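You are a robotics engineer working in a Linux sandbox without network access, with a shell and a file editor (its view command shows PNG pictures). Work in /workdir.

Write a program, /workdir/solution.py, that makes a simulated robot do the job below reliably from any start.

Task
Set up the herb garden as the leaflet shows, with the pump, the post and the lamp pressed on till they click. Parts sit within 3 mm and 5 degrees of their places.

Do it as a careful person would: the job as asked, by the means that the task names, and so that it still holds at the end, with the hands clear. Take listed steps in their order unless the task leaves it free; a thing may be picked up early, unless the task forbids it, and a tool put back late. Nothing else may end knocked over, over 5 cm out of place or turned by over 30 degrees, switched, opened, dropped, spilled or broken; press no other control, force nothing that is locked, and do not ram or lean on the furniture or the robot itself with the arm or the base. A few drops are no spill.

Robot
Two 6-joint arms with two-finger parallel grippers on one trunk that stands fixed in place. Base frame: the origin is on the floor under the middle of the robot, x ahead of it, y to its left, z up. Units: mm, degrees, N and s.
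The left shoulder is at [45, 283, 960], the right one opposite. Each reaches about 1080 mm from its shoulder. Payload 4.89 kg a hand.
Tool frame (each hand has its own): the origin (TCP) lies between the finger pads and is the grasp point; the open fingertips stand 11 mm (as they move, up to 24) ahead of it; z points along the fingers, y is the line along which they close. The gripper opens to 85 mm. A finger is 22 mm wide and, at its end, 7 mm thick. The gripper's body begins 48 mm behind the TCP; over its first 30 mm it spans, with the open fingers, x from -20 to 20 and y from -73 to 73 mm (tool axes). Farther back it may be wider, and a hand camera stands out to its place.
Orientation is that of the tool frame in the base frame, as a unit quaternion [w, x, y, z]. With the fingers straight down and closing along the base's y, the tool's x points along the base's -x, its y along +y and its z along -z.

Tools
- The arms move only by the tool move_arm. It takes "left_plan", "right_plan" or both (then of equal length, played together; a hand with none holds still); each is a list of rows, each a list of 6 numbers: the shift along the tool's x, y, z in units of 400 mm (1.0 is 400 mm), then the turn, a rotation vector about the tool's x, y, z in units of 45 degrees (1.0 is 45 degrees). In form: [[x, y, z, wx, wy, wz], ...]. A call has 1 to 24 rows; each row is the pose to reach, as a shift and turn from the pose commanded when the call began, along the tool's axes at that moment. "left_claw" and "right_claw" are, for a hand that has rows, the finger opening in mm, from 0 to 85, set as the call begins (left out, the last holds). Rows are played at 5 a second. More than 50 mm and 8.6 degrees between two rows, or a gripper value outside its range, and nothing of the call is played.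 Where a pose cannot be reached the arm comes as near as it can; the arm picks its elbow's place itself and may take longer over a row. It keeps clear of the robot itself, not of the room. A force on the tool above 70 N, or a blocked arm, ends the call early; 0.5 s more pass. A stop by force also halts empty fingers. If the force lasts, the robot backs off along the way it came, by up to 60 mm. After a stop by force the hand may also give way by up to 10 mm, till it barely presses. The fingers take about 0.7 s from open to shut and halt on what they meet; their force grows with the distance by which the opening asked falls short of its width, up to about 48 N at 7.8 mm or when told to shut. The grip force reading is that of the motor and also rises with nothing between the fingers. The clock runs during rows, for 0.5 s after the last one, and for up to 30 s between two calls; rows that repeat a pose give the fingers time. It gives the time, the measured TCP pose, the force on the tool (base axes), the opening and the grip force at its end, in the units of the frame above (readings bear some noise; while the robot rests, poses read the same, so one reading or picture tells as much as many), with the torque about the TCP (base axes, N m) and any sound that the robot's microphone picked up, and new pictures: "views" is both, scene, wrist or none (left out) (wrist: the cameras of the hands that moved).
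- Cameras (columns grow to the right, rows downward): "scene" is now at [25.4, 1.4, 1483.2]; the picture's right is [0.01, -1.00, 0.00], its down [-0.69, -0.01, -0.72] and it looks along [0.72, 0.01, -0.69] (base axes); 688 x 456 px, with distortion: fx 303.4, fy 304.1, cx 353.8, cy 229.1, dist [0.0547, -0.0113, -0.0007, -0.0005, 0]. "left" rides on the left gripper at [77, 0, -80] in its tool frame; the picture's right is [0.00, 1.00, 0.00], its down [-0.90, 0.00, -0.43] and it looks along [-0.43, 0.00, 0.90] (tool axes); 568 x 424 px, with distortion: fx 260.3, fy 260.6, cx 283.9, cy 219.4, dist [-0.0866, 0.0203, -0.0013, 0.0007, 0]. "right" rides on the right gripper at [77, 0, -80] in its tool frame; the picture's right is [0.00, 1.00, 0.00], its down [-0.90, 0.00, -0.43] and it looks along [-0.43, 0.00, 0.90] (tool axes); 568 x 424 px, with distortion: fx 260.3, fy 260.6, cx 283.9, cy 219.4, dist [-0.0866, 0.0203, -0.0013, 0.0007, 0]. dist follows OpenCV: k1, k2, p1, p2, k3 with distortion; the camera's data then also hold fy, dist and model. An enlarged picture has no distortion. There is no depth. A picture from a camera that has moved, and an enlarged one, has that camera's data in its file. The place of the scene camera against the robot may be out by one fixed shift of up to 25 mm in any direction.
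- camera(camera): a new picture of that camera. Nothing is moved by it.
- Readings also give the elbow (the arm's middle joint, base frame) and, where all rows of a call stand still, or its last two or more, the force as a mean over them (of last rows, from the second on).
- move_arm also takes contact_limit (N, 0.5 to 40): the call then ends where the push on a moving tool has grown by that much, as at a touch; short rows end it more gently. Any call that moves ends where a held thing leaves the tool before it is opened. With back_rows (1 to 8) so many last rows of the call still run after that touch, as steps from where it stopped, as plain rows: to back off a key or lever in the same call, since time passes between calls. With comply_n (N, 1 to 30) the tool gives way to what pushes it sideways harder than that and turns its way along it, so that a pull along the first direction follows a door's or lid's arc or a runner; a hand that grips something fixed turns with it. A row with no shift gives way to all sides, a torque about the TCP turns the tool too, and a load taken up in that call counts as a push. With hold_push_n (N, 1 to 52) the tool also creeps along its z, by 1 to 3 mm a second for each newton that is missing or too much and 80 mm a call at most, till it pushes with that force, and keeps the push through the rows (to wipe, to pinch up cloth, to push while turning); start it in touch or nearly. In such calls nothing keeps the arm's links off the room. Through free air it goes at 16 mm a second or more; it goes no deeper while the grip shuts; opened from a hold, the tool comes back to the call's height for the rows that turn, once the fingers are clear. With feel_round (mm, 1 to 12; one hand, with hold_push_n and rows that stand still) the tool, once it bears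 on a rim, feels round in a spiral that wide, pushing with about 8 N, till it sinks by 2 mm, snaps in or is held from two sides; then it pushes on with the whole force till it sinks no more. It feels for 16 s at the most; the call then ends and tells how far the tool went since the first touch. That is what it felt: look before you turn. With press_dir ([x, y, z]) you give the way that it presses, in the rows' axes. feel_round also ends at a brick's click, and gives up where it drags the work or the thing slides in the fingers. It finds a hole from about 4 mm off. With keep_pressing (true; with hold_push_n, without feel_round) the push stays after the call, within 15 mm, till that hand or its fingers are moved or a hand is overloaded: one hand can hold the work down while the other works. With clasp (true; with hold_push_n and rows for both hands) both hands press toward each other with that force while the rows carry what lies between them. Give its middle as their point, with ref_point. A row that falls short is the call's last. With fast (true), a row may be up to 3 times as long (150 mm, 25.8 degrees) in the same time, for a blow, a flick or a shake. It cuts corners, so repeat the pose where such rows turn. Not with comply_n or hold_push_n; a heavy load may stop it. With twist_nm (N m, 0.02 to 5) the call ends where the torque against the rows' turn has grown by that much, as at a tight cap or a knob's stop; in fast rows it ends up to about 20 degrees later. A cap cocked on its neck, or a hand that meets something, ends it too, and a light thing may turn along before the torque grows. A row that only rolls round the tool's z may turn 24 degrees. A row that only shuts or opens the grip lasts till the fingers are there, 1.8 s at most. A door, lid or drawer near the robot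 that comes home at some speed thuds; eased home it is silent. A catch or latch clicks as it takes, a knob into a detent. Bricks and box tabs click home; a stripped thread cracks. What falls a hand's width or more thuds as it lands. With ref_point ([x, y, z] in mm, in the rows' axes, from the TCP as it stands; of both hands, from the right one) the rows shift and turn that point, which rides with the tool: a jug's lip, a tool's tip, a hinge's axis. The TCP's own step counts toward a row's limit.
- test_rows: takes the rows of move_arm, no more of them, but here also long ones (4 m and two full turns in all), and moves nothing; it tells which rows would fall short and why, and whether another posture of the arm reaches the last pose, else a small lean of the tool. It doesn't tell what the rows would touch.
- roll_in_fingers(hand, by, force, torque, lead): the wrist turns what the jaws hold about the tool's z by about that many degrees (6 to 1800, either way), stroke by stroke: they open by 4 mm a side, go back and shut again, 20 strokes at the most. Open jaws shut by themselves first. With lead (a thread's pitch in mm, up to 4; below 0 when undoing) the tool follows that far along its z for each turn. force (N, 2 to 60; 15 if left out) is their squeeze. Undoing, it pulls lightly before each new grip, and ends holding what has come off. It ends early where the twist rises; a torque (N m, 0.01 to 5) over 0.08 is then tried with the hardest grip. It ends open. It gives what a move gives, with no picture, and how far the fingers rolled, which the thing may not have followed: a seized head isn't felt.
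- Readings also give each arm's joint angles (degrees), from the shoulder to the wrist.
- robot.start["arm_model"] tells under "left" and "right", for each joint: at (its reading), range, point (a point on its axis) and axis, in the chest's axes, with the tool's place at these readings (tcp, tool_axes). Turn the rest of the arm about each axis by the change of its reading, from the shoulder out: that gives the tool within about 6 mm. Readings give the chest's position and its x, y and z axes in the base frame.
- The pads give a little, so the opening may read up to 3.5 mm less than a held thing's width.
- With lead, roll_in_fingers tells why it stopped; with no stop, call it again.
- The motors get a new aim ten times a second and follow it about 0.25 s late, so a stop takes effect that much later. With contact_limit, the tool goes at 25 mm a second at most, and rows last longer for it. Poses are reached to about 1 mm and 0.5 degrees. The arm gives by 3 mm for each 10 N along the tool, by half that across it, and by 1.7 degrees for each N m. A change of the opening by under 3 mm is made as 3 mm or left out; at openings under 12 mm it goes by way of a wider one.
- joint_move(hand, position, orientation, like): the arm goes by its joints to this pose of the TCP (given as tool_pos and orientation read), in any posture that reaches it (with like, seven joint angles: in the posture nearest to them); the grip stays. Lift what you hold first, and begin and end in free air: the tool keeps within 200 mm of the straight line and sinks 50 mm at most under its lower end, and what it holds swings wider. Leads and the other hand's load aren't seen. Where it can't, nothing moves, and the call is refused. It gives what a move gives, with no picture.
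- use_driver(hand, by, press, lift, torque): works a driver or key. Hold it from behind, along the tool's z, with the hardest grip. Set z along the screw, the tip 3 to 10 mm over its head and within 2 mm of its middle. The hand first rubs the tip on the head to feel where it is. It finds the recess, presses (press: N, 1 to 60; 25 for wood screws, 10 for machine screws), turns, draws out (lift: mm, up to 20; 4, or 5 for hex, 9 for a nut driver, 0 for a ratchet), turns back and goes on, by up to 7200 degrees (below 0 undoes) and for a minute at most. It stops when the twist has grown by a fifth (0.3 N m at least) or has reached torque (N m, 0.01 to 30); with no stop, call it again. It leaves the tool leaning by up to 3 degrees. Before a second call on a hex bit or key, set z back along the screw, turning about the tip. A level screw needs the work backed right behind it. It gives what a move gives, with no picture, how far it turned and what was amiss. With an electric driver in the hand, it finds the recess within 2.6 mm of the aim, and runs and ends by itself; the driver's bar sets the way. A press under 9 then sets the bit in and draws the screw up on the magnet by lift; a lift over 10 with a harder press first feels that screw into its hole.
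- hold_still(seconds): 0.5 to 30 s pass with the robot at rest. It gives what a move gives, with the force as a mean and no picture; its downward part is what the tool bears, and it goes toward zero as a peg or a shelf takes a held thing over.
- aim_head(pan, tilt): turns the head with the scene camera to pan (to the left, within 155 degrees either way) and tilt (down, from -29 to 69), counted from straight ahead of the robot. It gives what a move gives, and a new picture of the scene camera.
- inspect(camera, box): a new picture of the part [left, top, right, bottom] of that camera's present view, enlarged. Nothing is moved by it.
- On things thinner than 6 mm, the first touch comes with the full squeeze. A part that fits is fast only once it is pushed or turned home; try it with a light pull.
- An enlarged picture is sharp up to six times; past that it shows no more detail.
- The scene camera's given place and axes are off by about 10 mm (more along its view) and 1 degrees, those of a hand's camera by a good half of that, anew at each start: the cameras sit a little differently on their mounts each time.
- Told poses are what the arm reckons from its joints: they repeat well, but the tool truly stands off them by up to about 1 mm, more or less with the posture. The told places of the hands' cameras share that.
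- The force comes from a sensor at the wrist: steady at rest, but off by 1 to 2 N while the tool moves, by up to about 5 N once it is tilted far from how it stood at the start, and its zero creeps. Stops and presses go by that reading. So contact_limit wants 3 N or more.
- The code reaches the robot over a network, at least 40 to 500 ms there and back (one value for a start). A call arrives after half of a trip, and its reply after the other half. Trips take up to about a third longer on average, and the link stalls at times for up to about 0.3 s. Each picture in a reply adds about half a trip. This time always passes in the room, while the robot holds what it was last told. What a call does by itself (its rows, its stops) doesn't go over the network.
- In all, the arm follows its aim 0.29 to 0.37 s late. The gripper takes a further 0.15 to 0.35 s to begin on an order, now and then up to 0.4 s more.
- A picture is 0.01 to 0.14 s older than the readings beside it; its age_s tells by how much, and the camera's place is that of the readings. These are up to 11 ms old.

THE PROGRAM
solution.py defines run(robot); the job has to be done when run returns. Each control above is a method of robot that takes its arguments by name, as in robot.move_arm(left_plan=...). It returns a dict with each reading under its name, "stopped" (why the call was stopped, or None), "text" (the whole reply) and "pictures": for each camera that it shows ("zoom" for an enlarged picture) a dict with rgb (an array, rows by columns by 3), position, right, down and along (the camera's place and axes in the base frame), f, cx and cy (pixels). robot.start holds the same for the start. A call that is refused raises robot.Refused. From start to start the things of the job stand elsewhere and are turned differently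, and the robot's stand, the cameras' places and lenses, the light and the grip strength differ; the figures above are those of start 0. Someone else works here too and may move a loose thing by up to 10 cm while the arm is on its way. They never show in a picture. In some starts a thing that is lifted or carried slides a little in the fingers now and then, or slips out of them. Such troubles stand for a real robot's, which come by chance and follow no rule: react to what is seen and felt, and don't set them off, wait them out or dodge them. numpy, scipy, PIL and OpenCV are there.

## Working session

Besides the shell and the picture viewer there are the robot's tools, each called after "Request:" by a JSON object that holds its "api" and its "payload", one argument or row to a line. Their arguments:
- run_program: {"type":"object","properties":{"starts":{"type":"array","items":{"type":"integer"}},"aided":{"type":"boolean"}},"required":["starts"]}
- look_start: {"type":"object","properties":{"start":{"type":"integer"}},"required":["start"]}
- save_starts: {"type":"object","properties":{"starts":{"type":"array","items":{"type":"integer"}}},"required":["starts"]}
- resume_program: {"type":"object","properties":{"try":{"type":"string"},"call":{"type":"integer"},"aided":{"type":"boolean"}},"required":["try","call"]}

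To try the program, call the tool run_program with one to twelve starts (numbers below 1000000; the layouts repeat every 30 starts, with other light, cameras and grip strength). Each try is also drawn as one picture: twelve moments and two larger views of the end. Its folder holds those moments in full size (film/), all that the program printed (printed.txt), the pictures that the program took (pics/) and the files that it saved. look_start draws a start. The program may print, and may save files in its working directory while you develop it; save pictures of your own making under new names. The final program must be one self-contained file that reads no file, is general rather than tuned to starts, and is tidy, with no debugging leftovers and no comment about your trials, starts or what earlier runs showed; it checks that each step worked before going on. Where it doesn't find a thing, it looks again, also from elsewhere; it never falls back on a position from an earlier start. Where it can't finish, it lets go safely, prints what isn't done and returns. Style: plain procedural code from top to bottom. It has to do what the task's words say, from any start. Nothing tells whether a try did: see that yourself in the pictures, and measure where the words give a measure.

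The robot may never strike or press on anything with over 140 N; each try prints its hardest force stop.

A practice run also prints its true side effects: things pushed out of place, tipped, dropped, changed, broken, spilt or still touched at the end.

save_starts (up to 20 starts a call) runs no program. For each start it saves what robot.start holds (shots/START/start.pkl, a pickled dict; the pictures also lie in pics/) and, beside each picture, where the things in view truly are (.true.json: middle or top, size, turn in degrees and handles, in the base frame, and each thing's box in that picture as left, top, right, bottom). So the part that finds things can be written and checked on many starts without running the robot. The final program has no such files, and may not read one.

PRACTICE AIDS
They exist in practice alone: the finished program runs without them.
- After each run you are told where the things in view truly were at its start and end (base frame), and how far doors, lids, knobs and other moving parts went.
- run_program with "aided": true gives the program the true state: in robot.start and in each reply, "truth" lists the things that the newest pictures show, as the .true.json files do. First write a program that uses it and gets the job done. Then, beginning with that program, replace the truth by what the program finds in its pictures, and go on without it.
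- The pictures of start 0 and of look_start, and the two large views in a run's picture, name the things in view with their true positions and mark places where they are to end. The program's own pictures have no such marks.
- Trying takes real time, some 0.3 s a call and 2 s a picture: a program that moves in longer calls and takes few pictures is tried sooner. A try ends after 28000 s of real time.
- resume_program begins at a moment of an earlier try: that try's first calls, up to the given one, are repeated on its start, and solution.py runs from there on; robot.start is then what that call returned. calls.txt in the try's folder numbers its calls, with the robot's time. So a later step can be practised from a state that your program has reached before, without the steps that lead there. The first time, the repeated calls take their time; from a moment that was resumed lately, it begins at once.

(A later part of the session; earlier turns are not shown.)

```bash
cd /workdir && cat src/e_find.py src/f_hold.py
```

```text
# ---------------------------------------------------------------- finding things

def ramp(values, low, high):
    return np.clip((values - low) / (high - low), 0, 1)


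def learn_colours(pictures):
    """Take the bare table's colour as the reference for a camera."""
    logs = np.log(np.concatenate([p['rgb'][::4, ::4].reshape(-1, 3) for p in pictures]) + 6)
    logs = logs[logs[:, 0] - logs[:, 2] > .2]
    wood = np.median(logs[logs.mean(1) > np.median(logs.mean(1))], 0)
    WOOD[pictures[0]['hand']] = wood - wood.mean()


def likeness(picture, kind):
    """For each pixel, from 0 to 1, how well its colour suits a kind of thing."""
    if not picture['maps']:
        r, g, b = np.moveaxis(cv2.GaussianBlur(np.log(picture['rgb'] + 6), (0, 0), 1) - WOOD[picture['hand']], 2, 0)
        blue, green, light = b - r, g - (r + b) / 2, (r + g + b) / 3
        light = light - np.nanpercentile(np.r_[light[::4, ::4].ravel(), 0], 75)
        grey = ramp(blue, .65, .5) * ramp(green, .16, .08)
        maps = {'green': ramp(green, .07, .18) * ramp(green + .45 * blue, .1, .2),
                'yellow': ramp(blue, -.12, -.3) * ramp(green + .25 * blue, -.03, .03) * ramp(green + .45 * blue, .2, .1),
                'plug': ramp(light, -.75, -1.1) * ramp(blue, .05, -.05) * ramp(green, .1, .03),
                'dome': grey * ramp(blue + 3.9 * green, .05, .13) * ramp(blue, -.05, .03) * ramp(light, -1.2, -.8),
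                'cap': ramp(blue, .6, 1),
                'pump': np.maximum(ramp(blue, .5, .8), ramp(blue, 0, .12) * ramp(light, -.55, -.85)) * ramp(green, .1, .03),
                'post': ramp(blue, -.4, -.7) * ramp(green + .25 * blue, -.05, -.15),
                'lamp': grey * ramp(blue, .06, .14) * ramp(light, -.3, -.05),
                'leaflet': ramp(blue, .1, .2) * ramp(light, -1.1, -.7),
                'table': ramp(blue, .2, .12) * ramp(light, -1.2, -.8)}
        picture['maps'] = {name: values.astype('f4') for name, values in maps.items()}
    return picture['maps'][kind]


def scan(layer, template, attitudes, low, high, cell):
    """Slide a template over an area in each attitude. Returns the locally best poses and their scores, best first.

    layer(points) rates a level grid of points; template(attitude) gives points and their weights.
    """
    templates = [template(A) for A in attitudes]
    edge = int(max(np.abs(points[:, :2]).max() for points, _ in templates) / cell) + 2
    nx, ny = ((np.array(high) - low) / cell).astype(int) + 1
    floor = grid(np.arange(-edge, nx + edge), np.arange(-edge, ny + edge), [0]).reshape(nx + 2 * edge, -1, 3) * cell + [*low, 0]
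    layers, best, which = {}, np.full((nx, ny), -9.), np.zeros((nx, ny), int)
    for k, (points, weights) in enumerate(templates):
        total = 0
        for (i, j, z), weight in zip(np.round(points / [cell, cell, 4]).astype(int) + [edge, edge, 0], weights.tolist()):
            if z not in layers:
                layers[z] = layer(floor + 4 * z * UP)
            total = total + weight * layers[z][i:i + nx, j:j + ny]
        which[total.real > best] = k
        best = np.maximum(best, total.real)
    peaks = np.argwhere(best == ndimage.maximum_filter(best, int(24 / cell) | 1))
    peaks = sorted(peaks.tolist(), key=lambda p: -best[p[0], p[1]])[:30]
    return [(shift(low[0] + i * cell, low[1] + j * cell, 0) @ attitudes[which[i, j]], best[i, j]) for i, j in peaks]


def votes(pictures, kind):
    """A layer function: how well the pictures agree that points have the colour of a kind."""
    def layer(points):
        values = np.array([sample(likeness(p, kind), project(p, points)) for p in pictures])
        return ((np.nansum(values, 0) / np.maximum(np.isfinite(values).sum(0), min(len(pictures), 1.3))) ** 2).astype('f4')
    return layer


def region(inside, outside):
    weights = np.r_[np.full(len(inside), 1 / len(inside)), np.full(len(outside), -1 / len(outside))]
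    return lambda A: (apply(A, np.vstack([inside[:, :3], outside[:, :3]])), weights)


def find_flat(pictures, kind, low, high, level=None):
    """The pose of the tank, deck, rack or card, from the directions of edges in the plane of its top."""
    def layer(points):
        total = 0
        for p in pictures:
            view = cv2.GaussianBlur(sample(p['soft'], project(p, points)), (0, 0), .6)
            slope = np.nan_to_num(np.gradient(view, axis=0) + 1j * np.gradient(view, axis=1))
            double = (slope ** 2).sum(2)
            total = total + double / (np.abs(double) + .04)
        return ndimage.gaussian_filter(total / len(pictures), .7).astype('c8')

    def template(A):
        rows = FLAT[kind][::2]
        tangents = rows[:, 3:] @ A[:3, :3].T
        return apply(A, rows[:, :3]), -(tangents[:, 0] - 1j * tangents[:, 1]) ** 2 / len(rows)

    found = scan(layer, template, [flat((level or LEVEL[kind]) * UP, yaw) for yaw in range(0, 360, 3)], low, high, 3)
    starts = [T @ turn('z', angle) for T, _ in found[:3] for angle in (0, 180)]
    return best_fit(pictures, kind, starts, (FREE, FREE, 2, 1, 1, FREE) if kind == 'deck' else LEVELLED)


def best_fit(pictures, kind, starts, slack, reaches=(6, 4, 3, 2, 1.5)):
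    fits = [refine(pictures, T, outline_of(kind), slack, reaches) for T in starts]
    scores = [support(pictures, T, outline_of(kind)) for T in fits]
    return fits[np.argmax(scores)], max(scores)


def find_lamp(pictures, low, high):
    inside = np.vstack([grid(range(-110, 111, 20), (-14, 14), [-4]), grid((-7, 7), (38, 53, 68, 83), [-4])])
    outside = np.vstack([grid(range(-110, 111, 20), [-37], [-8]), grid((-105, -80, -55, -32, 32, 55, 80, 105), [37], [-8]),
                         grid((-131, 131), (-12, 12), [-8]), grid((-30, 30), (55, 70, 85), [-8])])
    rests = [(752, 15), (761, 8), (772, 0)]
    attitudes = [flat(z * UP, yaw) @ turn('x', tilt) for yaw in range(0, 360, 4) for z, tilt in rests]
    found = scan(votes(pictures, 'lamp'), region(inside, outside), attitudes, low, high, 4)
    starts = [flat((*T[:2, 3], z), yaw_of(T)) @ turn('x', tilt) @ turn('y', roll)
              for T, _ in found[:1] for z, tilt in rests for roll in (-6, 0, 6)]
    return best_fit(pictures, 'lamp', starts, [FREE] * 3 + [8] * 3, (9, 7, 5, 4, 3, 2, 1.5))


def find_post(pictures, low, high):
    """The post: in its holder, or lying with its orange top at the likeliest spot."""
    starts = [where('rack') @ HOLDER]
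    for level in (TABLE + 8, LEVEL['rack'] + 8):
        top = scan(votes(pictures, 'post'), region(ring(0, 5, 6), ring(0, 22, 12)), [pose(level * UP)], low, high, 2.5)[0][0]
        lying = [top @ turn('z', yaw) @ turn('y', 90) @ turn('z', roll) @ shift(0, 0, -190) for yaw in range(0, 360, 5) for roll in (0, 90)]
        starts += sorted(lying, key=lambda T: -support([coarser(p, T[:3, 3], .4) for p in pictures], T, outline_of('post')))[:4]
    return best_fit(pictures, 'post', starts, (6, 6, 6, 3, 3, 3), (9, 7, 5, 4, 3, 2, 1.5))


def find_leaflet(pictures, low, high):
    inside, outside = (frame((148, 0, 0), 148 + k, 210 + k, 0, 35) for k in (-7, 9))
    attitudes = [flat((TABLE + 3) * UP, yaw) @ turn('y', -62) for yaw in range(-45, 46, 3)]
    return scan(votes(pictures, 'leaflet'), region(inside, outside), attitudes, low, high, 6)[0]


def find_corner(pictures):
    """The front right corner of the table."""
    bare = votes(pictures, 'table')(grid(range(450, 1000, 5), range(-750, 250, 5), [TABLE]).reshape(110, 200, 3)) > .3
    front = 450 + 5 * np.argmax(bare[:, 70:].mean(1) > .3)
    return shift(front, -750 + 5 * np.argmax(bare[50:].mean(0) > .3), TABLE)


def levels_at(spot):
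    """The heights at which a small part near a spot may rest."""
    levels, covered = [], False
    for thing in known(*TOPS):
        T, top = thing['pose'], TOPS[thing['kind']]
        beyond = (np.abs(apply(inv(T), (*spot, T[2, 3]))[:2]) - top[:2]).max()
        levels += [round(T[2, 3] + top[2])] * bool(beyond < 15)
        covered = covered or beyond < -25
    return sorted(levels + [TABLE] * (not covered))


def attitudes_of(kind, level):
    """The ways in which a round part can rest on a level, in groups; each has its middle over the origin."""
    height = size_of(kind)[1]
    tilt = {'green': 81.4, 'yellow': 81.4, 'plug': 87, 'cap': 101}.get(kind, 90)
    axle = max(r * np.sin(np.radians(tilt)) - (z - height / 2) * np.cos(np.radians(tilt)) for r, z in PROFILE[kind])
    ways = [(0, height / 2), (180, height / 2), (tilt, axle)]
    if abs(level - LEVEL['rack']) < 4 and kind not in ('dome', 'pump'):
        ways += [(0, height / 2 - 13)]
    if level == TABLE and kind == 'pump':
        ways += [(68, 27), (114, 27)]
    return [[flat((level + z) * UP, yaw) @ turn('y', tilt) @ shift(0, 0, -height / 2)
             for yaw in range(0, 360, 15 if tilt % 180 else 360)] for tilt, z in ways]


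def contrast(pictures, kind, T):
    """How much more the colour of a kind shows just inside a round part's outline than around it."""
    hull, total = bodies_of(kind, T)[0], np.zeros(4)
    for p in pictures:
        corners = cv2.convexHull(project(p, hull))[:, 0]
        lengths = np.r_[0, np.cumsum(norm(corners - np.roll(corners, -1, 0), axis=1))]
        border = np.transpose([np.interp(np.linspace(0, lengths[-1], 41), lengths, np.r_[c, c[0]]) for c in corners.T])
        outward = unit(np.diff(border, axis=0))[:, ::-1] * [1, -1] * p['f'] / norm(camera(p)[:3, 3] - T[:3, 3])
        inner, outer = (sample(likeness(p, kind), (border[1:] + border[:-1]) / 2 + k * outward) for k in (-3.5, 3))
        total += [np.nansum(inner), np.isfinite(inner).sum(), np.nansum(outer), np.isfinite(outer).sum()]
    return total[0] / max(total[1], 30) - total[2] / max(total[3], 30)


def belief(pictures, kind, T):
    return (support(pictures, T, outline_of(kind)) + contrast(pictures, kind, T)) / 2


def settle(pictures, kind, T, reaches=(4, 3, 2, 1.5)):
    """Fit a round part that stands or lies near a pose."""
    slack = (4, 4, 1, .5, .5, FIXED) if abs(T[2, 2]) > .95 else (2, 4, 4, 8, 4, FIXED)
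    return refine(pictures, T, outline_of(kind), slack, reaches)


def find_round(pictures, kind, low, high, count):
    """The likeliest parts of a round kind in an area, as (pose, belief), best first."""
    radius, height = size_of(kind)
    inside = np.vstack([ring((0, 0, z), np.interp(z, *np.transpose(PROFILE[kind])[::-1]) - 4, 6)
                        for z in np.linspace(5, height - 5, 4)])
    outside = np.vstack([ring((0, 0, z), radius + 6, 10) for z in (4, height / 2, height - 4)]
                        + [ring((0, 0, z), radius / 2, 3) for z in (-7, height + 7)])
    layer, template = votes(pictures, kind), region(inside, outside)
    levels = {level for spot in grid(*np.linspace(low, high, 7).T) for level in levels_at(spot)}
    attitudes = [A for level in levels for group in attitudes_of(kind, level) for A in group[::2]]
    found = []
    for rough, score in scan(layer, template, attitudes, low, high, 2.5)[:2 * count + 2]:
        spot = middle_of(kind, rough)[:2]
        if score < .1:
            break
        starts = [scan(layer, template, half, spot - 16, spot + 16, 2)[0][0] for level in levels_at(spot)
                  for group in attitudes_of(kind, level) for half in (group[:12], group[12:]) if half]
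        fits = [settle(pictures, kind, T) for T in starts]
        best = middle_of(kind, max(fits, key=lambda T: belief(pictures, kind, T)))
        fits += [settle(pictures, kind, shift(*best[:2], T[2, 3])) for T in starts if T[2, 2] > .99]
        beliefs = [belief(pictures, kind, T) + .04 * (T[2, 2] > .95) for T in fits]
        found.append((settle(pictures, kind, fits[np.argmax(beliefs)]), max(beliefs)))
    found.sort(key=lambda fit: -fit[1])
    return [(T, score) for k, (T, score) in enumerate(found)
            if all(norm(middle_of(kind, T) - middle_of(kind, U)) > 1.8 * radius for U, _ in found[:k])]

# ---------------------------------------------------------------- choosing holds

SQUEEZE = {'green': 4, 'yellow': 4, 'plug': 5.5, 'dome': 4.5, 'cap': 6}     # all else is held with full force
# Heights on a round part: of the fingertips in a hold from the top (and their rise with its slant), of a hold from the side.
GRIP = {'green': (47.5, 4, 20), 'yellow': (47.5, 4, 20), 'plug': (48, 4, 22), 'dome': (8, 6, 12), 'cap': (16, 7, 0),
        'pump': (49, 4, 17)}
# How far over its place a thing is lined up, and how far over it the hand arrives and takes a first look.
HOVER = {'green': 58, 'yellow': 58, 'plug': 63, 'dome': 20, 'cap': 20, 'pump': 22, 'deck': 22, 'post': 48, 'lamp': 28, 'tank': 12}
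ARRIVAL = dict({kind: height + 20 for kind, height in HOVER.items()}, pump=90, post=63)


def holds(kind, way='top'):
    """All holds on a thing from its top, side or foot: tool poses in its frame, widths, and how awkward they are."""
    slants = (0, 12, -12, 24, -24, 36, -36)
    if kind in PROFILE:
        tips, rise, waist = GRIP[kind]
        radii, heights = np.transpose(PROFILE[kind])
        if way == 'top':
            width = 2 * np.interp(tips + 5, heights, radii)
            rows = [((0, 0, tips + rise * np.tan(np.radians(abs(s)))), 0, width, yaw, s, 0) for s in slants for yaw in range(0, 360, 15)]
        elif way == 'side':
            width = 2 * np.interp(waist + 8, heights, radii)
            rows = [((0, 0, waist), min(width / 2 - 4, 9) - abs(s) / 6, width, yaw, s, side)
                    for s in slants for side in (90, -90) for yaw in range(0, 360, 10)]
        else:
            width = 2 * np.interp(10, heights, radii)
            rows = [((0, 0, 11 if kind == 'cap' else 14), 0, width, yaw, s, 180) for s in slants for yaw in range(0, 360, 15)]
    elif kind == 'post' and way == 'side':
        rows = [((0, 0, 110), depth - abs(s) / 6, width, yaw + flip, s, side) for depth, width, yaw in ((7, 12, 0), (3.5, 20, 90))
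                for flip in (0, 180) for s in slants for side in (90, -90)]
    else:
        pinches = {'tank': [((0, 77.5, -15), 12, 31, 0)],
                   'deck': [((0, -26, 10), 6, 12, 90), ((0, -26, 10), 6, 38, 0)],
                   'post': [((0, 0, 188), 12, 12, 0), ((0, 0, 188), 12, 20, 90)],
                   'lamp': [((0, y, -8), 9, 32, 90) for y in (76, 52)]}[kind]
        rows = [(point, depth - abs(s) / 8, width, yaw + flip, s, 0) for point, depth, width, yaw in pinches
                for flip in (0, 180) for s in slants if kind != 'post' or s > -20]     # the post's foot has to stay in view
    tools = np.array([pose(point) @ pointing_down(yaw, slant + base) @ shift(0, 0, depth - fingertip(width))
                      for point, depth, width, yaw, slant, base in rows])
    awkward = np.array([abs(row[4]) for row in rows], float)
    if kind == 'lamp':
        awkward += 14 * (tools[:, 1, 0] < 0) + np.array([6 * (row[0][1] < 70) for row in rows])
    return tools, np.array([row[2] for row in rows], float), awkward


def symmetries(kind):
    """The turns of a thing about its own axis that make no difference."""
    return np.array([turn('z', yaw) for yaw in range(0, 360, 15 if kind in PROFILE else 180 if kind == 'post' else 360)])


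def raised(poses, height):
    lifted = np.array(poses)
    lifted[..., 2, 3] += height
    return lifted


def backed(poses, distance):
    """Tool poses drawn back from a hold: as nearly upward as the jaws allow."""
    jaws = poses[..., :3, 1]
    result = np.array(poses)
    result[..., :3, 3] += distance * unit(UP - jaws * jaws[..., 2:])
    return result


def room_at(hand, poses, width, spread, solids, floor=0):
    """Clearance, up to 8 mm, of a hand on its way down to each pose; -50 where it cannot get there."""
    room = np.where(reachable(hand, poses, 4) & reachable(hand, backed(poses, 65), 0), 8., -50)
    for distance, grip in [(0, width), (0, width + spread)] + [(d, width + spread) for d in (6, 20, 40, 65)]:
        live = room > -12
        if live.any():
            gap = clearance(hand, backed(poses[live], max(distance, floor)), gripper_balls(grip), solids)
            room[live] = np.minimum(room[live], gap + 6 * (distance + floor == 0))
    return room


def view_of(target, poses, solids):
    """How clear, up to 15 mm, the camera's line of sight to a target is from each tool pose."""
    eyes = (poses @ DRAWN_MOUNT)[:, :3, 3]
    return gaps(target + unit(eyes - target)[:, None] * np.arange(30, 150, 8)[:, None], solids).min(1).clip(0, 15)


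def least_strain(hand, kind, places, tools, awkward):
    """For each place of a thing, the awkwardness of the easiest of some holds that reaches it."""
    options = (symmetries(kind)[:, None] @ tools).reshape(-1, 4, 4)
    poses = (raised(places, ARRIVAL[kind] + 5)[:, None] @ options).reshape(-1, 4, 4)
    possible = reachable(hand, poses, 8, 165).reshape(len(places), -1)
    return np.where(possible, np.resize(awkward, len(options)), 99).min(1)


def placeable(hand, kind, place, tools, widths):
    """For each hold, the clearance with which the hand can best put the thing in its place."""
    if kind in PROFILE and len(tools) > 24:
        return np.repeat(placeable(hand, kind, place, tools[::24], widths[::24]), 24)
    return np.array([placings(hand, kind, place, hold, width)[1].max() for hold, width in zip(tools, widths)])


def placings(hand, kind, place, hold, width):
    """The tool poses that put a held thing in its place, and the clearance of each."""
    poses = place @ symmetries(kind) @ hold
    room = room_at(hand, poses, width, 8, obstacles(known(kind, fitted=False)), 12)
    return poses, np.where(reachable(hand, raised(poses, ARRIVAL[kind]), 3), room, -50)


def way_up(T):
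    return 'top' if T[2, 2] > .8 else 'foot' if T[2, 2] < -.8 else 'side'


def hold_options(hand, thing, place=None):
    """Holds on a thing where it lies, with their widths, finger spreads and merits."""
    kind, T, way = thing['kind'], thing['pose'], way_up(thing['pose'])
    tools, widths, awkward = holds(kind, way)
    poses = T @ tools
    lean = angle_between(poses[:, :3, 2], -UP)
    merit = -.1 * np.maximum(awkward, lean) - .003 * np.abs(wrist_spin(hand, poses)) - 100 * (lean > 42)
    if way == 'side':
        merit -= 1.5 * (tools[:, 2, 0] > 0)
    if place is not None and way == 'top':
        merit += np.minimum(placeable(hand, kind, place, tools, widths) - 5, 0) * 2
    solids, rooms = obstacles([thing]), np.full((2, len(tools)), -50.)
    merit += .1 * (view_of(middle_of(kind, T), backed(poses, 55), solids) - 15) * (kind in PROFILE)
    for width in set(widths):
        rows = (widths == width) & (merit > -60)
        for k, spread in enumerate((16, 8)):
            rooms[k, rows] = room_at(hand, poses[rows], width, spread, solids) - 2 * k if rows.any() else 0
    return tools, widths, np.array([16, 8])[rooms.argmax(0)], merit + rooms.max(0)
```

```bash
cd /workdir && cat src/g_see.py src/h_do.py
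```

```text
# ---------------------------------------------------------------- keeping track of the things

COUNT = {'pump': 1, 'cap': 1, 'green': 3, 'yellow': 2, 'plug': 5, 'dome': 5}
AREA = {'right': ((570, -620), (1100, 60)), 'left': ((570, -60), (1100, 620)), 'middle': ((620, -200), (1050, 280))}
CLOSE = (12, 8, 5, 3, 2, 1.5)       # pixels within which edges are sought, round by round


def calibrate(hand):
    """Find the camera's place on the hand against the bright table, and return that picture."""
    for x, y, lean in ((660, 130, -14), (720, 250, -14), (760, 330, -5)):
        travel(hand, shift(x, y * SIDE[hand], 1040) @ pointing_down(0, lean), 85)
        picture = snap(hand, apply(tool(hand), (0, 0, -5)), 150, fingers=True)
        if match_fingers(picture) > .8:
            return blanked(picture, finger_bodies(tool(hand), 85))
    raise RuntimeError('the %s camera does not show its fingers clearly' % hand)


def overview(hand):
    """Pictures of a hand's half of the table; the last one looks toward the leaflet."""
    if hand == 'right':
        middle, views = (810, -255, 750), [(0, 12, 470), (65, 5, 460), (0, -6, 430), (-65, 5, 460)]
    else:
        middle, views = (800, 370, 750), [(0, 12, 450), (60, 5, 430), (-60, 5, 430)]
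    pictures = []
    for target, yaw, lean, distance in [(middle, *view) for view in views] + [((980, 40, 830), -20 * SIDE[hand], 35, 520)]:
        travel(hand, aimed(target, distance, pointing_down(yaw, lean)), 85)
        pictures.append(snap(hand, target, 1.45 * distance))
    return pictures


def list_parts(pictures, kind, low, high):
    """Renew the list of loose round parts of a kind in an area."""
    forget([t for t in known(kind, fitted=False) if (np.abs(middle_of(kind, t['pose'])[:2] * 2 - low - high) < np.subtract(high, low)).all()])
    for T, score in find_round(pictures, kind, low, high, max(COUNT[kind] - len(known(kind)), 1)):
        others = [box for thing in known(*PROFILE) for box in solids_of(thing['kind'], thing['pose'])]
        if score > .5 and len(known(kind)) < COUNT[kind] and gaps(middle_of(kind, T)[None], others)[0] > 2:
            note(kind, T)


def find_large(pictures, kind, low, high):
    """Renew the pose of the tank, deck, lamp, rack or card; tells whether it was seen clearly."""
    T, score = find_lamp(pictures, low, high) if kind == 'lamp' else find_flat(pictures, kind, low, high)
    forget(known(kind))
    note(kind, T, kind == 'tank')
    return score > .4


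def survey():
    note('corner', shift(600, -550, TABLE))
    park('left')
    edge = calibrate('right')
    right = overview('right')
    park('right')
    calibrate('left')
    left = overview('left')
    learn_colours(right)
    learn_colours(left)
    where('corner')[:] = find_corner(right + [edge])
    note('leaflet', find_leaflet([right[-1], left[-1]], (900, -250), (1300, 350))[0])
    for kind, hand, pictures, area in (('tank', 'left', right + left, AREA['middle']), ('rack', 'right', right, ((650, -430), (950, -130))),
                                       ('card', 'left', left, ((650, 200), (950, 560))), ('deck', 'left', left, ((600, 150), (950, 560))),
                                       ('lamp', 'left', left, ((720, 150), (1080, 580)))):
        find_large(pictures, kind, *area)
    note('post', where('rack') @ HOLDER)
    right = [without(p, known('tank', 'leaflet', 'post')) for p in right]
    for kind in COUNT:
        list_parts(right, kind, *AREA['right'])


def make_way(hand):
    """Park the other hand, so that this one has the table to itself."""
    if norm(tool(OTHER[hand])[:3, 3] - rest_of(OTHER[hand])[:3, 3]) > 20:
        park(OTHER[hand])


def seen_near(hand, kind, spot):
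    """Look for loose things of a kind around a spot; tells whether one is there."""
    make_way(hand)
    pictures = look(hand, np.r_[spot[:2], 770], 330, 520, 3)
    pictures = [without(p, known('leaflet') + known('post', *PROFILE, fitted=True)) for p in pictures]
    return seen_in(pictures, kind, spot[:2] - 160, spot[:2] + 160)


def search(hand, kind, spot):
    """Look for loose things of a kind: around a spot, then around the garden, then all over the table."""
    if seen_near(hand, kind, spot) or seen_near(hand, kind, where('tank')[:3, 3]):
        return
    for side in (hand, OTHER[hand]):
        make_way(side)
        if seen_in([without(p, known('tank', 'leaflet')) for p in overview(side)], kind, *AREA[side]):
            return
    if not known(kind, fitted=False):
        raise RuntimeError('no loose %s is to be seen' % kind)


def seen_in(pictures, kind, low, high):
    """Renew what is known of a kind in an area; tells whether a loose one was found there."""
    follow_rack(pictures, low, high)
    if kind in PROFILE:
        before = known(kind)
        list_parts([without(p, known('post')) for p in pictures], kind, low, high)
        return any(all(thing is not old for old in before) for thing in known(kind))
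    forget(known(kind))
    if kind == 'post':
        T, score = find_post(pictures, low, high)
    elif kind == 'lamp':
        T, score = find_lamp(pictures, low, high)
    else:
        T, score = max((find_flat(pictures, kind, low, high, level) for level in (LEVEL['deck'] - 2, LEVEL['tank'] + 8)),
                       key=lambda fit: fit[1])
    if score > .4:
        note(kind, T)
    return score > .4


def follow_rack(pictures, low, high):
    """If the rack has been moved within an area, take that over for it and for all that stood on it."""
    rack = where('rack')
    if (rack[:2, 3] < low).any() or (rack[:2, 3] > high).any():
        return
    T, score = find_flat(pictures, 'rack', rack[:2, 3] - 110, rack[:2, 3] + 110)
    if score > .4 and sum(difference(T, rack)) > 4 and best_fit(pictures, 'rack', [rack], (1, 1, 1, .1, .1, .3))[1] < score - .15:
        change = T @ inv(rack)
        for thing in known('rack', 'post', *PROFILE, fitted=False):
            if (np.abs(apply(inv(rack), thing['pose'][:3, 3])[:2]) < TOPS['rack'][:2]).all():
                thing['pose'] = change @ thing['pose']


def fit_loose(pictures, thing):
    """Fit the pose of a loose thing to close pictures; tells whether it is clearly there."""
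    kind, T = thing['kind'], thing['pose']
    if kind in PROFILE:
        pictures = [unhidden(p, thing) for p in pictures]
        starts = [T]
        if way_up(T) == 'side':
            middle = pose(middle_of(kind, T))
            starts += [middle @ turn('z', 180) @ inv(middle) @ T, T @ shift(0, 0, size_of(kind)[1]) @ turn('x', 180)]
        T = max((settle(pictures, kind, start, CLOSE) for start in starts), key=lambda U: belief(pictures, kind, U))
        clear = belief(pictures, kind, T) > .55 and norm(middle_of(kind, T) - middle_of(kind, thing['pose'])) < 6
    else:
        slack = {'deck': (FREE, FREE, 2, 1, 1, FREE), 'lamp': [FREE] * 3 + [8] * 3, 'post': (4, 4, 1, .5, .5, 4)}[kind]
        T, score = best_fit(pictures, kind, [T], slack, CLOSE)
        clear = score > .45
    if clear:
        thing['pose'] = T
    return clear


def move_garden(name, T):
    change = T @ inv(where(name))
    for thing in known(fitted=True):
        thing['pose'] = change @ thing['pose']


def garden_outline(name):
    """The edges of the tank or the deck, with those of the baskets, plugs and cap that sit in it."""
    parts = [(t['kind'], inv(where(name)) @ t['pose']) for t in known('green', 'yellow', 'plug', 'cap', fitted=True)]
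    solids = [box for part in parts for box in solids_of(*part)]

    def rows_from(eye):
        tops = [moved(outline_of(kind), T)(eye) for kind, T in parts]
        rows = np.vstack([flat_outline(name, eye)] + [top[top[:, 2] > 1] for top in tops])
        return rows[gaps(sight_lines(rows, eye)[:, :16], solids).min(1) > -.3]
    return rows_from


def fit_garden(pictures):
    """Fit the garden's pose to pictures of it; tells whether it is clearly there."""
    name = 'deck' if known('deck', fitted=True) else 'tank'
    outline, old = garden_outline(name), where(name)
    clear = [without(p, known('post')) for p in pictures]
    fits = [refine(clear, old, outline, (slack, slack, 1, .1, .1, slack), CLOSE[k:]) for slack, k in ((1, 2), (FREE, 0))]
    score, T = max(((support(clear, T, outline) - .01 * sum(difference(T, old)), T) for T in fits), key=lambda fit: fit[0])
    if score > .45:
        move_garden(name, T)
        if known('post', fitted=True):
            where('post')[:] = refine(pictures, where('post'), outline_of('post'), (.5, .5, .5, .3, .3, .2), CLOSE[2:])
    return score > .45


def fit_seat(picture, kind):
    """Correct the tank's place by the part of it that is to take a held thing; tells whether that is there."""
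    feature = {'pump': 'seat', 'deck': 'tank', 'post': 'socket'}[kind]
    T, score = best_fit([picture], feature, [where('tank')], (.7, .7, .03, .01, .01, .01), CLOSE[1:])
    if score > .4 and kind != 'deck':
        where('tank')[:] = T
    return score > .25


def measure_garden(hand):
    """Take a good look at the garden with the hand that is to work on it, and find it anew if it has been moved."""
    make_way(hand)
    name = 'deck' if known('deck', fitted=True) else 'tank'
    posts = len(known('post', fitted=True))
    for distance in (300, 380, 450):
        centre = where(name)[:3, 3]
        pictures = look(hand, apply(where(name), posts * np.array([0, 50, 80])), distance, 1.4 * distance, 2 + posts)
        if fit_garden(pictures):
            return
        T, score = find_flat(pictures, name, centre[:2] - 160, centre[:2] + 160, centre[2])
        if score > .45:
            move_garden(name, T)
    print('The tank is not to be seen clearly; going by where it last stood.')


def fit_load(picture, trust=.1):
    """Check the pose of a held thing in the fingers, and change it where another fits better by more than trust."""
    load = HELD[picture['hand']]
    kind = load['kind']
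    pads = picture['tool'] @ shift(0, 0, fingertip(load['width']) - 7)
    held = inv(pads) @ picture['tool'] @ load['pose']
    outline = moved(outline_of(kind), held)
    picture = coarser(picture, (pads @ held)[:3, 3], 1.5 if kind in PROFILE else 2.5)

    def fitted(start, slack, reaches):
        T = refine([picture], pads @ start, outline, slack, reaches)
        score = support([picture], T, outline)
        if kind in PROFILE:
            score = (2 * score + contrast([picture], kind, T @ held)) / 3
        return score - .007 * sum(difference(pads, T)), T

    score, T = fitted(np.eye(4), (.5, .3, .3, .2, .4, .2) if kind in PROFILE else (1, .5, .4, .5, 1, 1), (4, 3, 2, 1.5))
    slides, slack = grid((-3, 0, 3), (0, 5), range(-10, 11, 5)), (2, .2, 2, .2, 3, .2)
    if kind == 'dome':      # its tilt does not show
        slides, slack = slides[slides[:, 2] == 0], (2, .2, 2, .2, .3, .2)
    if kind == 'post':      # only its foot matters
        slides, slack = grid([0], [0], range(-16, 17, 2)), (1.5, .3, 1, .4, 2, .5)
    slid = [fitted(shift(x, 0, z) @ turn('y', pitch), slack, CLOSE[2:]) for x, z, pitch in slides]
    score, T = max([(score + trust, T)] + slid, key=lambda fit: fit[0])
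    if score > .35:
        load['pose'] = inv(picture['tool']) @ T @ held
    return score

# ---------------------------------------------------------------- handling

CLICKS = ('pump', 'post', 'lamp')
# How far over its place a thing that has found its opening may first bear, and the pushes that send it home.
SEAT = {'pump': 6.8, 'post': 30, 'lamp': 12, 'cap': 9, 'plug': 12}
PUSHES = {'pump': (24, 32, 40, 48), 'post': (24, 32, 40, 48), 'lamp': (24, 32, 40, 48), 'deck': (6,), 'cap': (20, 32, 46),
          'plug': (22, 34, 46)}


def clasp(hand, kind, T, width):
    """Shut the fingers on a thing that stands at T; tells whether they have it."""
    ask = width - SQUEEZE[kind] if kind in SQUEEZE else 0
    set_grip(hand, ask)
    least = max(ask + .6, width - 6)
    if not least < opening(hand) < width + 4:
        return False
    held = inv(tool(hand)) @ T
    if kind in PROFILE:     # the jaws draw its axis to their middle
        along = (shift(0, 0, fingertip(width) - 7) - held)[:3, 3] @ held[:3, 2]
        held[1, 3] = -along * held[1, 2]
    HELD[hand] = {'kind': kind, 'pose': held, 'width': width, 'least': least, 'from': T}
    return True


def release(hand):
    """Open the fingers a little and draw them up. Returns the pose at which the thing was let go."""
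    load, here = HELD.pop(hand), tool(hand)
    play(hand, [here] * 4 + [backed(here, distance) for distance in (6, 16, 28, 42, 55, 55)], load['width'] + 10)
    return here @ load['pose']


def choose(things, place):
    """The hand and the thing that are easiest to begin with; what lies on the garden comes first."""
    best = (-np.inf,)
    for thing in [t for t in things if t['pose'][2, 3] > LEVEL['tank']] or things:
        near = 'left' if thing['pose'][1, 3] > 60 else 'right'
        for hand in (near, OTHER[near]):
            merit = hold_options(hand, thing, place)[3].max() - 3 * (way_up(thing['pose']) != 'top') - 4 * (hand != near)
            best = max(best, (merit, hand, thing), key=lambda option: option[0])
            if merit > 0:
                break
        if best[0] > 6:
            break
    return best[1:]


def pick(hand, thing, place):
    """Take a thing up, after a last look at it from just above."""
    kind = thing['kind']
    make_way(hand)
    pictures = []
    if kind in ('deck', 'lamp') or way_up(thing['pose']) != 'top':
        span = 200 if kind in PROFILE else 380
        pictures = look(hand, middle_of(kind, thing['pose']), span / 3 + 170, span, 2)
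        if not fit_loose(pictures, thing):
            return False
    tools, widths, spreads, merits = hold_options(hand, thing, place)
    k = merits.argmax()
    if merits[k] < -25:
        raise RuntimeError('there is no room to take the %s' % kind)
    travel(hand, backed(thing['pose'] @ tools[k], 55), widths[k] + spreads[k])
    if not fit_loose(pictures + [snap(hand, middle_of(kind, thing['pose']), 200)], thing):
        return False
    goal = thing['pose'] @ tools[k]
    play(hand, [backed(goal, distance) for distance in (*range(44, -1, -4), 0)], contact_limit=6)
    if difference(tool(hand), goal)[0] > 4 or not clasp(hand, kind, thing['pose'], widths[k]):
        set_grip(hand, widths[k] + spreads[k])
        slide(hand, backed(tool(hand), 55), 12)
        return False
    forget([thing])
    slide(hand, raised(tool(hand), 50 if kind == 'post' else 30), 6)
    return True


def press(hand, force, **options):
    down = tool(hand)[:3, :3].T @ -UP
    reply = act('move_arm', **{hand + '_plan': [[0] * 6] * 7}, hold_push_n=force, press_dir=down.tolist(), **options)
    check_grip(hand, reply['stopped'])


def clicked():
    return any('snap' in sound or 'click' in sound for sound in NOW['sounds'])


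def best_twist(hand, kind, hole):
    """How to turn a held thing about its own axis for its place, so that the hand has room and a view."""
    load = HELD[hand]
    poses, room = placings(hand, kind, place_of(kind, hole), inv(load['pose']), load['width'])
    spins, now = wrist_spin(hand, poses), wrist_spin(hand, tool(hand)[None])
    view = view_of(place_of(kind, hole)[:3, 3], raised(poses, HOVER[kind]), obstacles()) * (kind == 'pump')
    k = np.argmax(np.minimum(room, 6) + .15 * view - .004 * np.abs(spins - now) - .03 * np.maximum(np.abs(spins) - 130, 0))
    if room[k] < -20:
        raise RuntimeError('the %s hand cannot bring the %s to its place' % (hand, kind))
    return symmetries(kind)[k]


def beside_socket(hand, over):
    """A tool pose near one over the socket, in which the post's foot shows against the table and hides nothing."""
    steps = np.vstack([ring(0, 36, 16)[:, :3], (0, 0, 0)])
    poses = np.array([pose(step) @ over for step in steps])
    ahead = unit((over @ (HELD[hand]['pose'] - DRAWN_MOUNT))[:3, 3] * [1, 1, 0])
    merit = steps @ where('tank')[:3, 1] + 3 * np.minimum(steps @ ahead + 15, 0)
    return poses[np.argmax(merit - 200 * ~reachable(hand, poses, 3))]


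def line_up(hand, kind, hole, trust):
    """Bring the held thing just over its place by what the hand's camera shows. Returns the tool's pose for the place."""
    load = HELD[hand]

    def goal():
        return place_of(kind, hole) @ twist @ inv(load['pose'])

    def view(span):
        picture = snap(hand, apply(place_of(kind, hole), (0, 0, HOVER[kind])), span)
        fit_load(picture, trust)
        return without_load(picture)

    for last in (False, False, True):
        twist = best_twist(hand, kind, hole)
        planned = goal()
        over = raised(planned, ARRIVAL[kind])
        travel(hand, beside_socket(hand, over) if kind == 'post' else over)
        picture = view(260 if kind in SUNK else 400)
        seen = kind == 'lamp' or (fit_seat(picture, kind) if kind == 'deck' else fit_garden([picture]))     # the lamp hides it all
        if not (seen or last):
            measure_garden(hand)
        elif sum(difference(planned, goal())) < 8:
            break
    if kind == 'pump':
        slide(hand, raised(goal(), HOVER[kind]))
    if kind in ('pump', 'post'):
        fit_seat(view(180), kind)
    if kind == 'post':
        slide(hand, raised(goal(), ARRIVAL[kind] - 5))
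    slide(hand, raised(goal(), HOVER[kind] - 4))
    return goal()


def lower(hand, kind, goal):
    """Lower a held thing until it bears. Returns how high it then stands; what clicks has to meet something."""
    end = {'green': 2, 'yellow': 2, 'plug': 8}.get(kind, -8 if kind in CLICKS else -2)
    touched = slide(hand, raised(goal, end), 2.6, contact_limit=8 if kind == 'post' else 4)
    return (tool(hand) - goal)[2, 3] if touched or kind not in CLICKS else np.inf


def insert(hand, kind, hole):
    """Lower the held thing into its place; what clicks is pressed until it does."""
    make_way(hand)
    seat = SEAT.get(kind, 4.5)
    for attempt in range(3):
        goal = line_up(hand, kind, hole, .03 if attempt or kind == 'post' else .12)
        NOW['sounds'].clear()
        height = lower(hand, kind, goal)
        if seat < height < np.inf and kind in ('pump', 'deck', 'cap', 'lamp'):
            press(hand, 9, feel_round=3 + attempt)
            height = (tool(hand) - goal)[2, 3] - 1
        elif attempt:
            for hop in ring(0, 1.2 + attempt, 6)[:, :3]:
                if seat < height < np.inf:
                    slide(hand, raised(pose(hop) @ goal, HOVER[kind] - 4), 4)
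                    height = lower(hand, kind, pose(hop) @ goal)
        if height <= seat:
            for force in PUSHES[kind] if kind in CLICKS + ('deck',) else ():
                if not clicked():
                    press(hand, force)
            return
        slide(hand, raised(tool(hand), (goal - tool(hand))[2, 3] + HOVER[kind] + 10), 8)
    raise RuntimeError('the %s does not go into its place' % kind)


def tamp(hand, kind, hole):
    """Press on the top of a thing with the shut fingers, harder and harder; tells whether it went home."""
    top = {'post': (0, 0, 200), 'lamp': (0, 80, -1.5)}.get(kind) or (0, 0, size_of(kind)[1])
    balls = gripper_balls(0)
    lows = balls[:, :3] @ tool(hand)[:3, :3].T - balls[:, 3:] * UP
    tip = lows[lows[:, 2] < lows[:, 2].min() + 1].mean(0)
    goal = pose(apply(place_of(kind, hole), top) - tip, tool(hand)[:3, :3])
    slide(hand, raised(goal, 24), 6, grip=0)
    slide(hand, raised(goal, -3), 2, contact_limit=3)
    for force in PUSHES[kind]:
        press(hand, force)
        height = (tool(hand) - goal)[2, 3]
        if clicked() or height < (-5 if kind in CLICKS else 0):
            break
    slide(hand, raised(goal, 45), 10)
    return clicked() if kind in CLICKS else -5 < height < 2


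def place_of(kind, hole):
    if kind == 'lamp':
        return where('post') @ pose(np.subtract(PLACE['lamp'], PLACE['post']))
    if hole is None:
        return where('tank') @ pose(PLACE[kind])
    return where('deck') @ shift(*hole, -SUNK[kind])


def hand_over(giver, place):
    """Pass a part that is held by its side or foot to the other hand, which takes it by its top."""
    taker, load = OTHER[giver], HELD[giver]
    kind = load['kind']
    fit_load(snap(giver, apply(tool(giver), middle_of(kind, load['pose'])), 150))
    shown, hold, width = meeting(giver, place)
    travel(giver, shown @ inv(load['pose']))
    travel(taker, tool(giver) @ load['pose'] @ shift(0, 0, 110) @ hold, width + 14)
    for distance in (70, 35):
        T = tool(giver) @ load['pose']
        slide(taker, T @ shift(0, 0, distance) @ hold)
        picture = blanked(snap(taker, middle_of(kind, T), 150), finger_bodies(tool(giver), opening(giver)))
        seen = refine([picture], T, outline_of(kind), (3, 3, 2, 2, 2, FIXED), (16,) + CLOSE)
        load['pose'] = inv(tool(giver)) @ seen
        check_grip(giver)
    slide(taker, seen @ hold, 4, contact_limit=6)
    if difference(tool(taker), seen @ hold)[0] > 4 or not clasp(taker, kind, seen, width):
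        set_grip(taker, width + 14)
        slide(taker, seen @ shift(0, 0, 110) @ hold, 12)
        raise RuntimeError('the %s hand does not get hold of the %s' % (taker, kind))
    del HELD[giver]
    set_grip(giver, load['width'] + 16)
    slide(giver, tool(giver) @ shift(0, 0, -110), 12)
    return taker


def meeting(giver, place):
    """Where to show the held part, and the other hand's hold on it, so that the two hands stay well apart."""
    taker, load = OTHER[giver], HELD[giver]
    kind, giving = load['kind'], inv(load['pose'])
    tools, widths, awkward = holds(kind)
    mine, theirs = gripper_balls(load['width'] + 12), gripper_balls(widths[0] + 14)
    apart = np.array([(norm(apply(hold, theirs[:, :3])[:, None] - apply(giving, mine[:, :3]), axis=2) - theirs[:, 3:] - mine[:, 3]).min()
                      for hold in tools])
    ease = np.minimum(apart, 12) - .15 * awkward + 2 * np.minimum(placeable(taker, kind, place, tools, widths) - 5, 0)
    spots = grid((640, 710, 780), (-200, -140, -80, 0, 100, 180), (930, 1000))
    turns = [pointing_down(SIDE[taker] * yaw, lean) @ turn('z', spin) for yaw in (50, 70, 90) for lean in (40, 55, 70, 85) for spin in range(0, 360, 30)]
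    poses = np.array([pose(spot) @ A for spot in spots for A in turns])
    poses = poses[reachable(giver, poses, 20, 150) & reachable(giver, poses @ shift(0, 0, -110), 5)]
    poses = poses[clearance(giver, poses, mine, obstacles() + [CLUTTER]) > 25]
    below = (poses @ load['pose'])[:, :3, 3] * [1, 1, 0] + LEVEL['tank'] * UP
    safety = .1 * gaps(below, [solid(where('tank'), (0, 0, 0), (135, 65, 99))]).clip(-20, 50)
    safety += .06 * np.minimum(below[:, 0] - where('corner')[0, 3], 150)
    best = (-np.inf,)
    for k in np.argsort(-ease)[:16]:
        near, far = (poses @ load['pose'] @ shift(0, 0, distance) @ tools[k] for distance in (0, 110))
        merit = ease[k] + safety - .1 * np.maximum(angle_between(near[:, :3, 2], -UP), angle_between(poses[:, :3, 2], -UP))
        merit -= .02 * poses[:, 2, 3] + .01 * np.abs(wrist_spin(taker, near)) + .005 * np.abs(wrist_spin(giver, poses))
        merit += .1 * np.minimum(SIDE[giver] * near[:, 1, 2] * 100 - 50, 0)
        merit -= 100 * ~(reachable(taker, near, 20, 150) & reachable(taker, far, 5, 160))
        merit -= 100 * (clearance(taker, near, theirs, obstacles() + [CLUTTER]) < 25)
        best = max(best, (merit.max(), poses[merit.argmax()] @ load['pose'], tools[k], widths[k]), key=lambda option: option[0])
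    if best[0] < -100:
        raise RuntimeError('the hands cannot meet')
    return best[1:]
```

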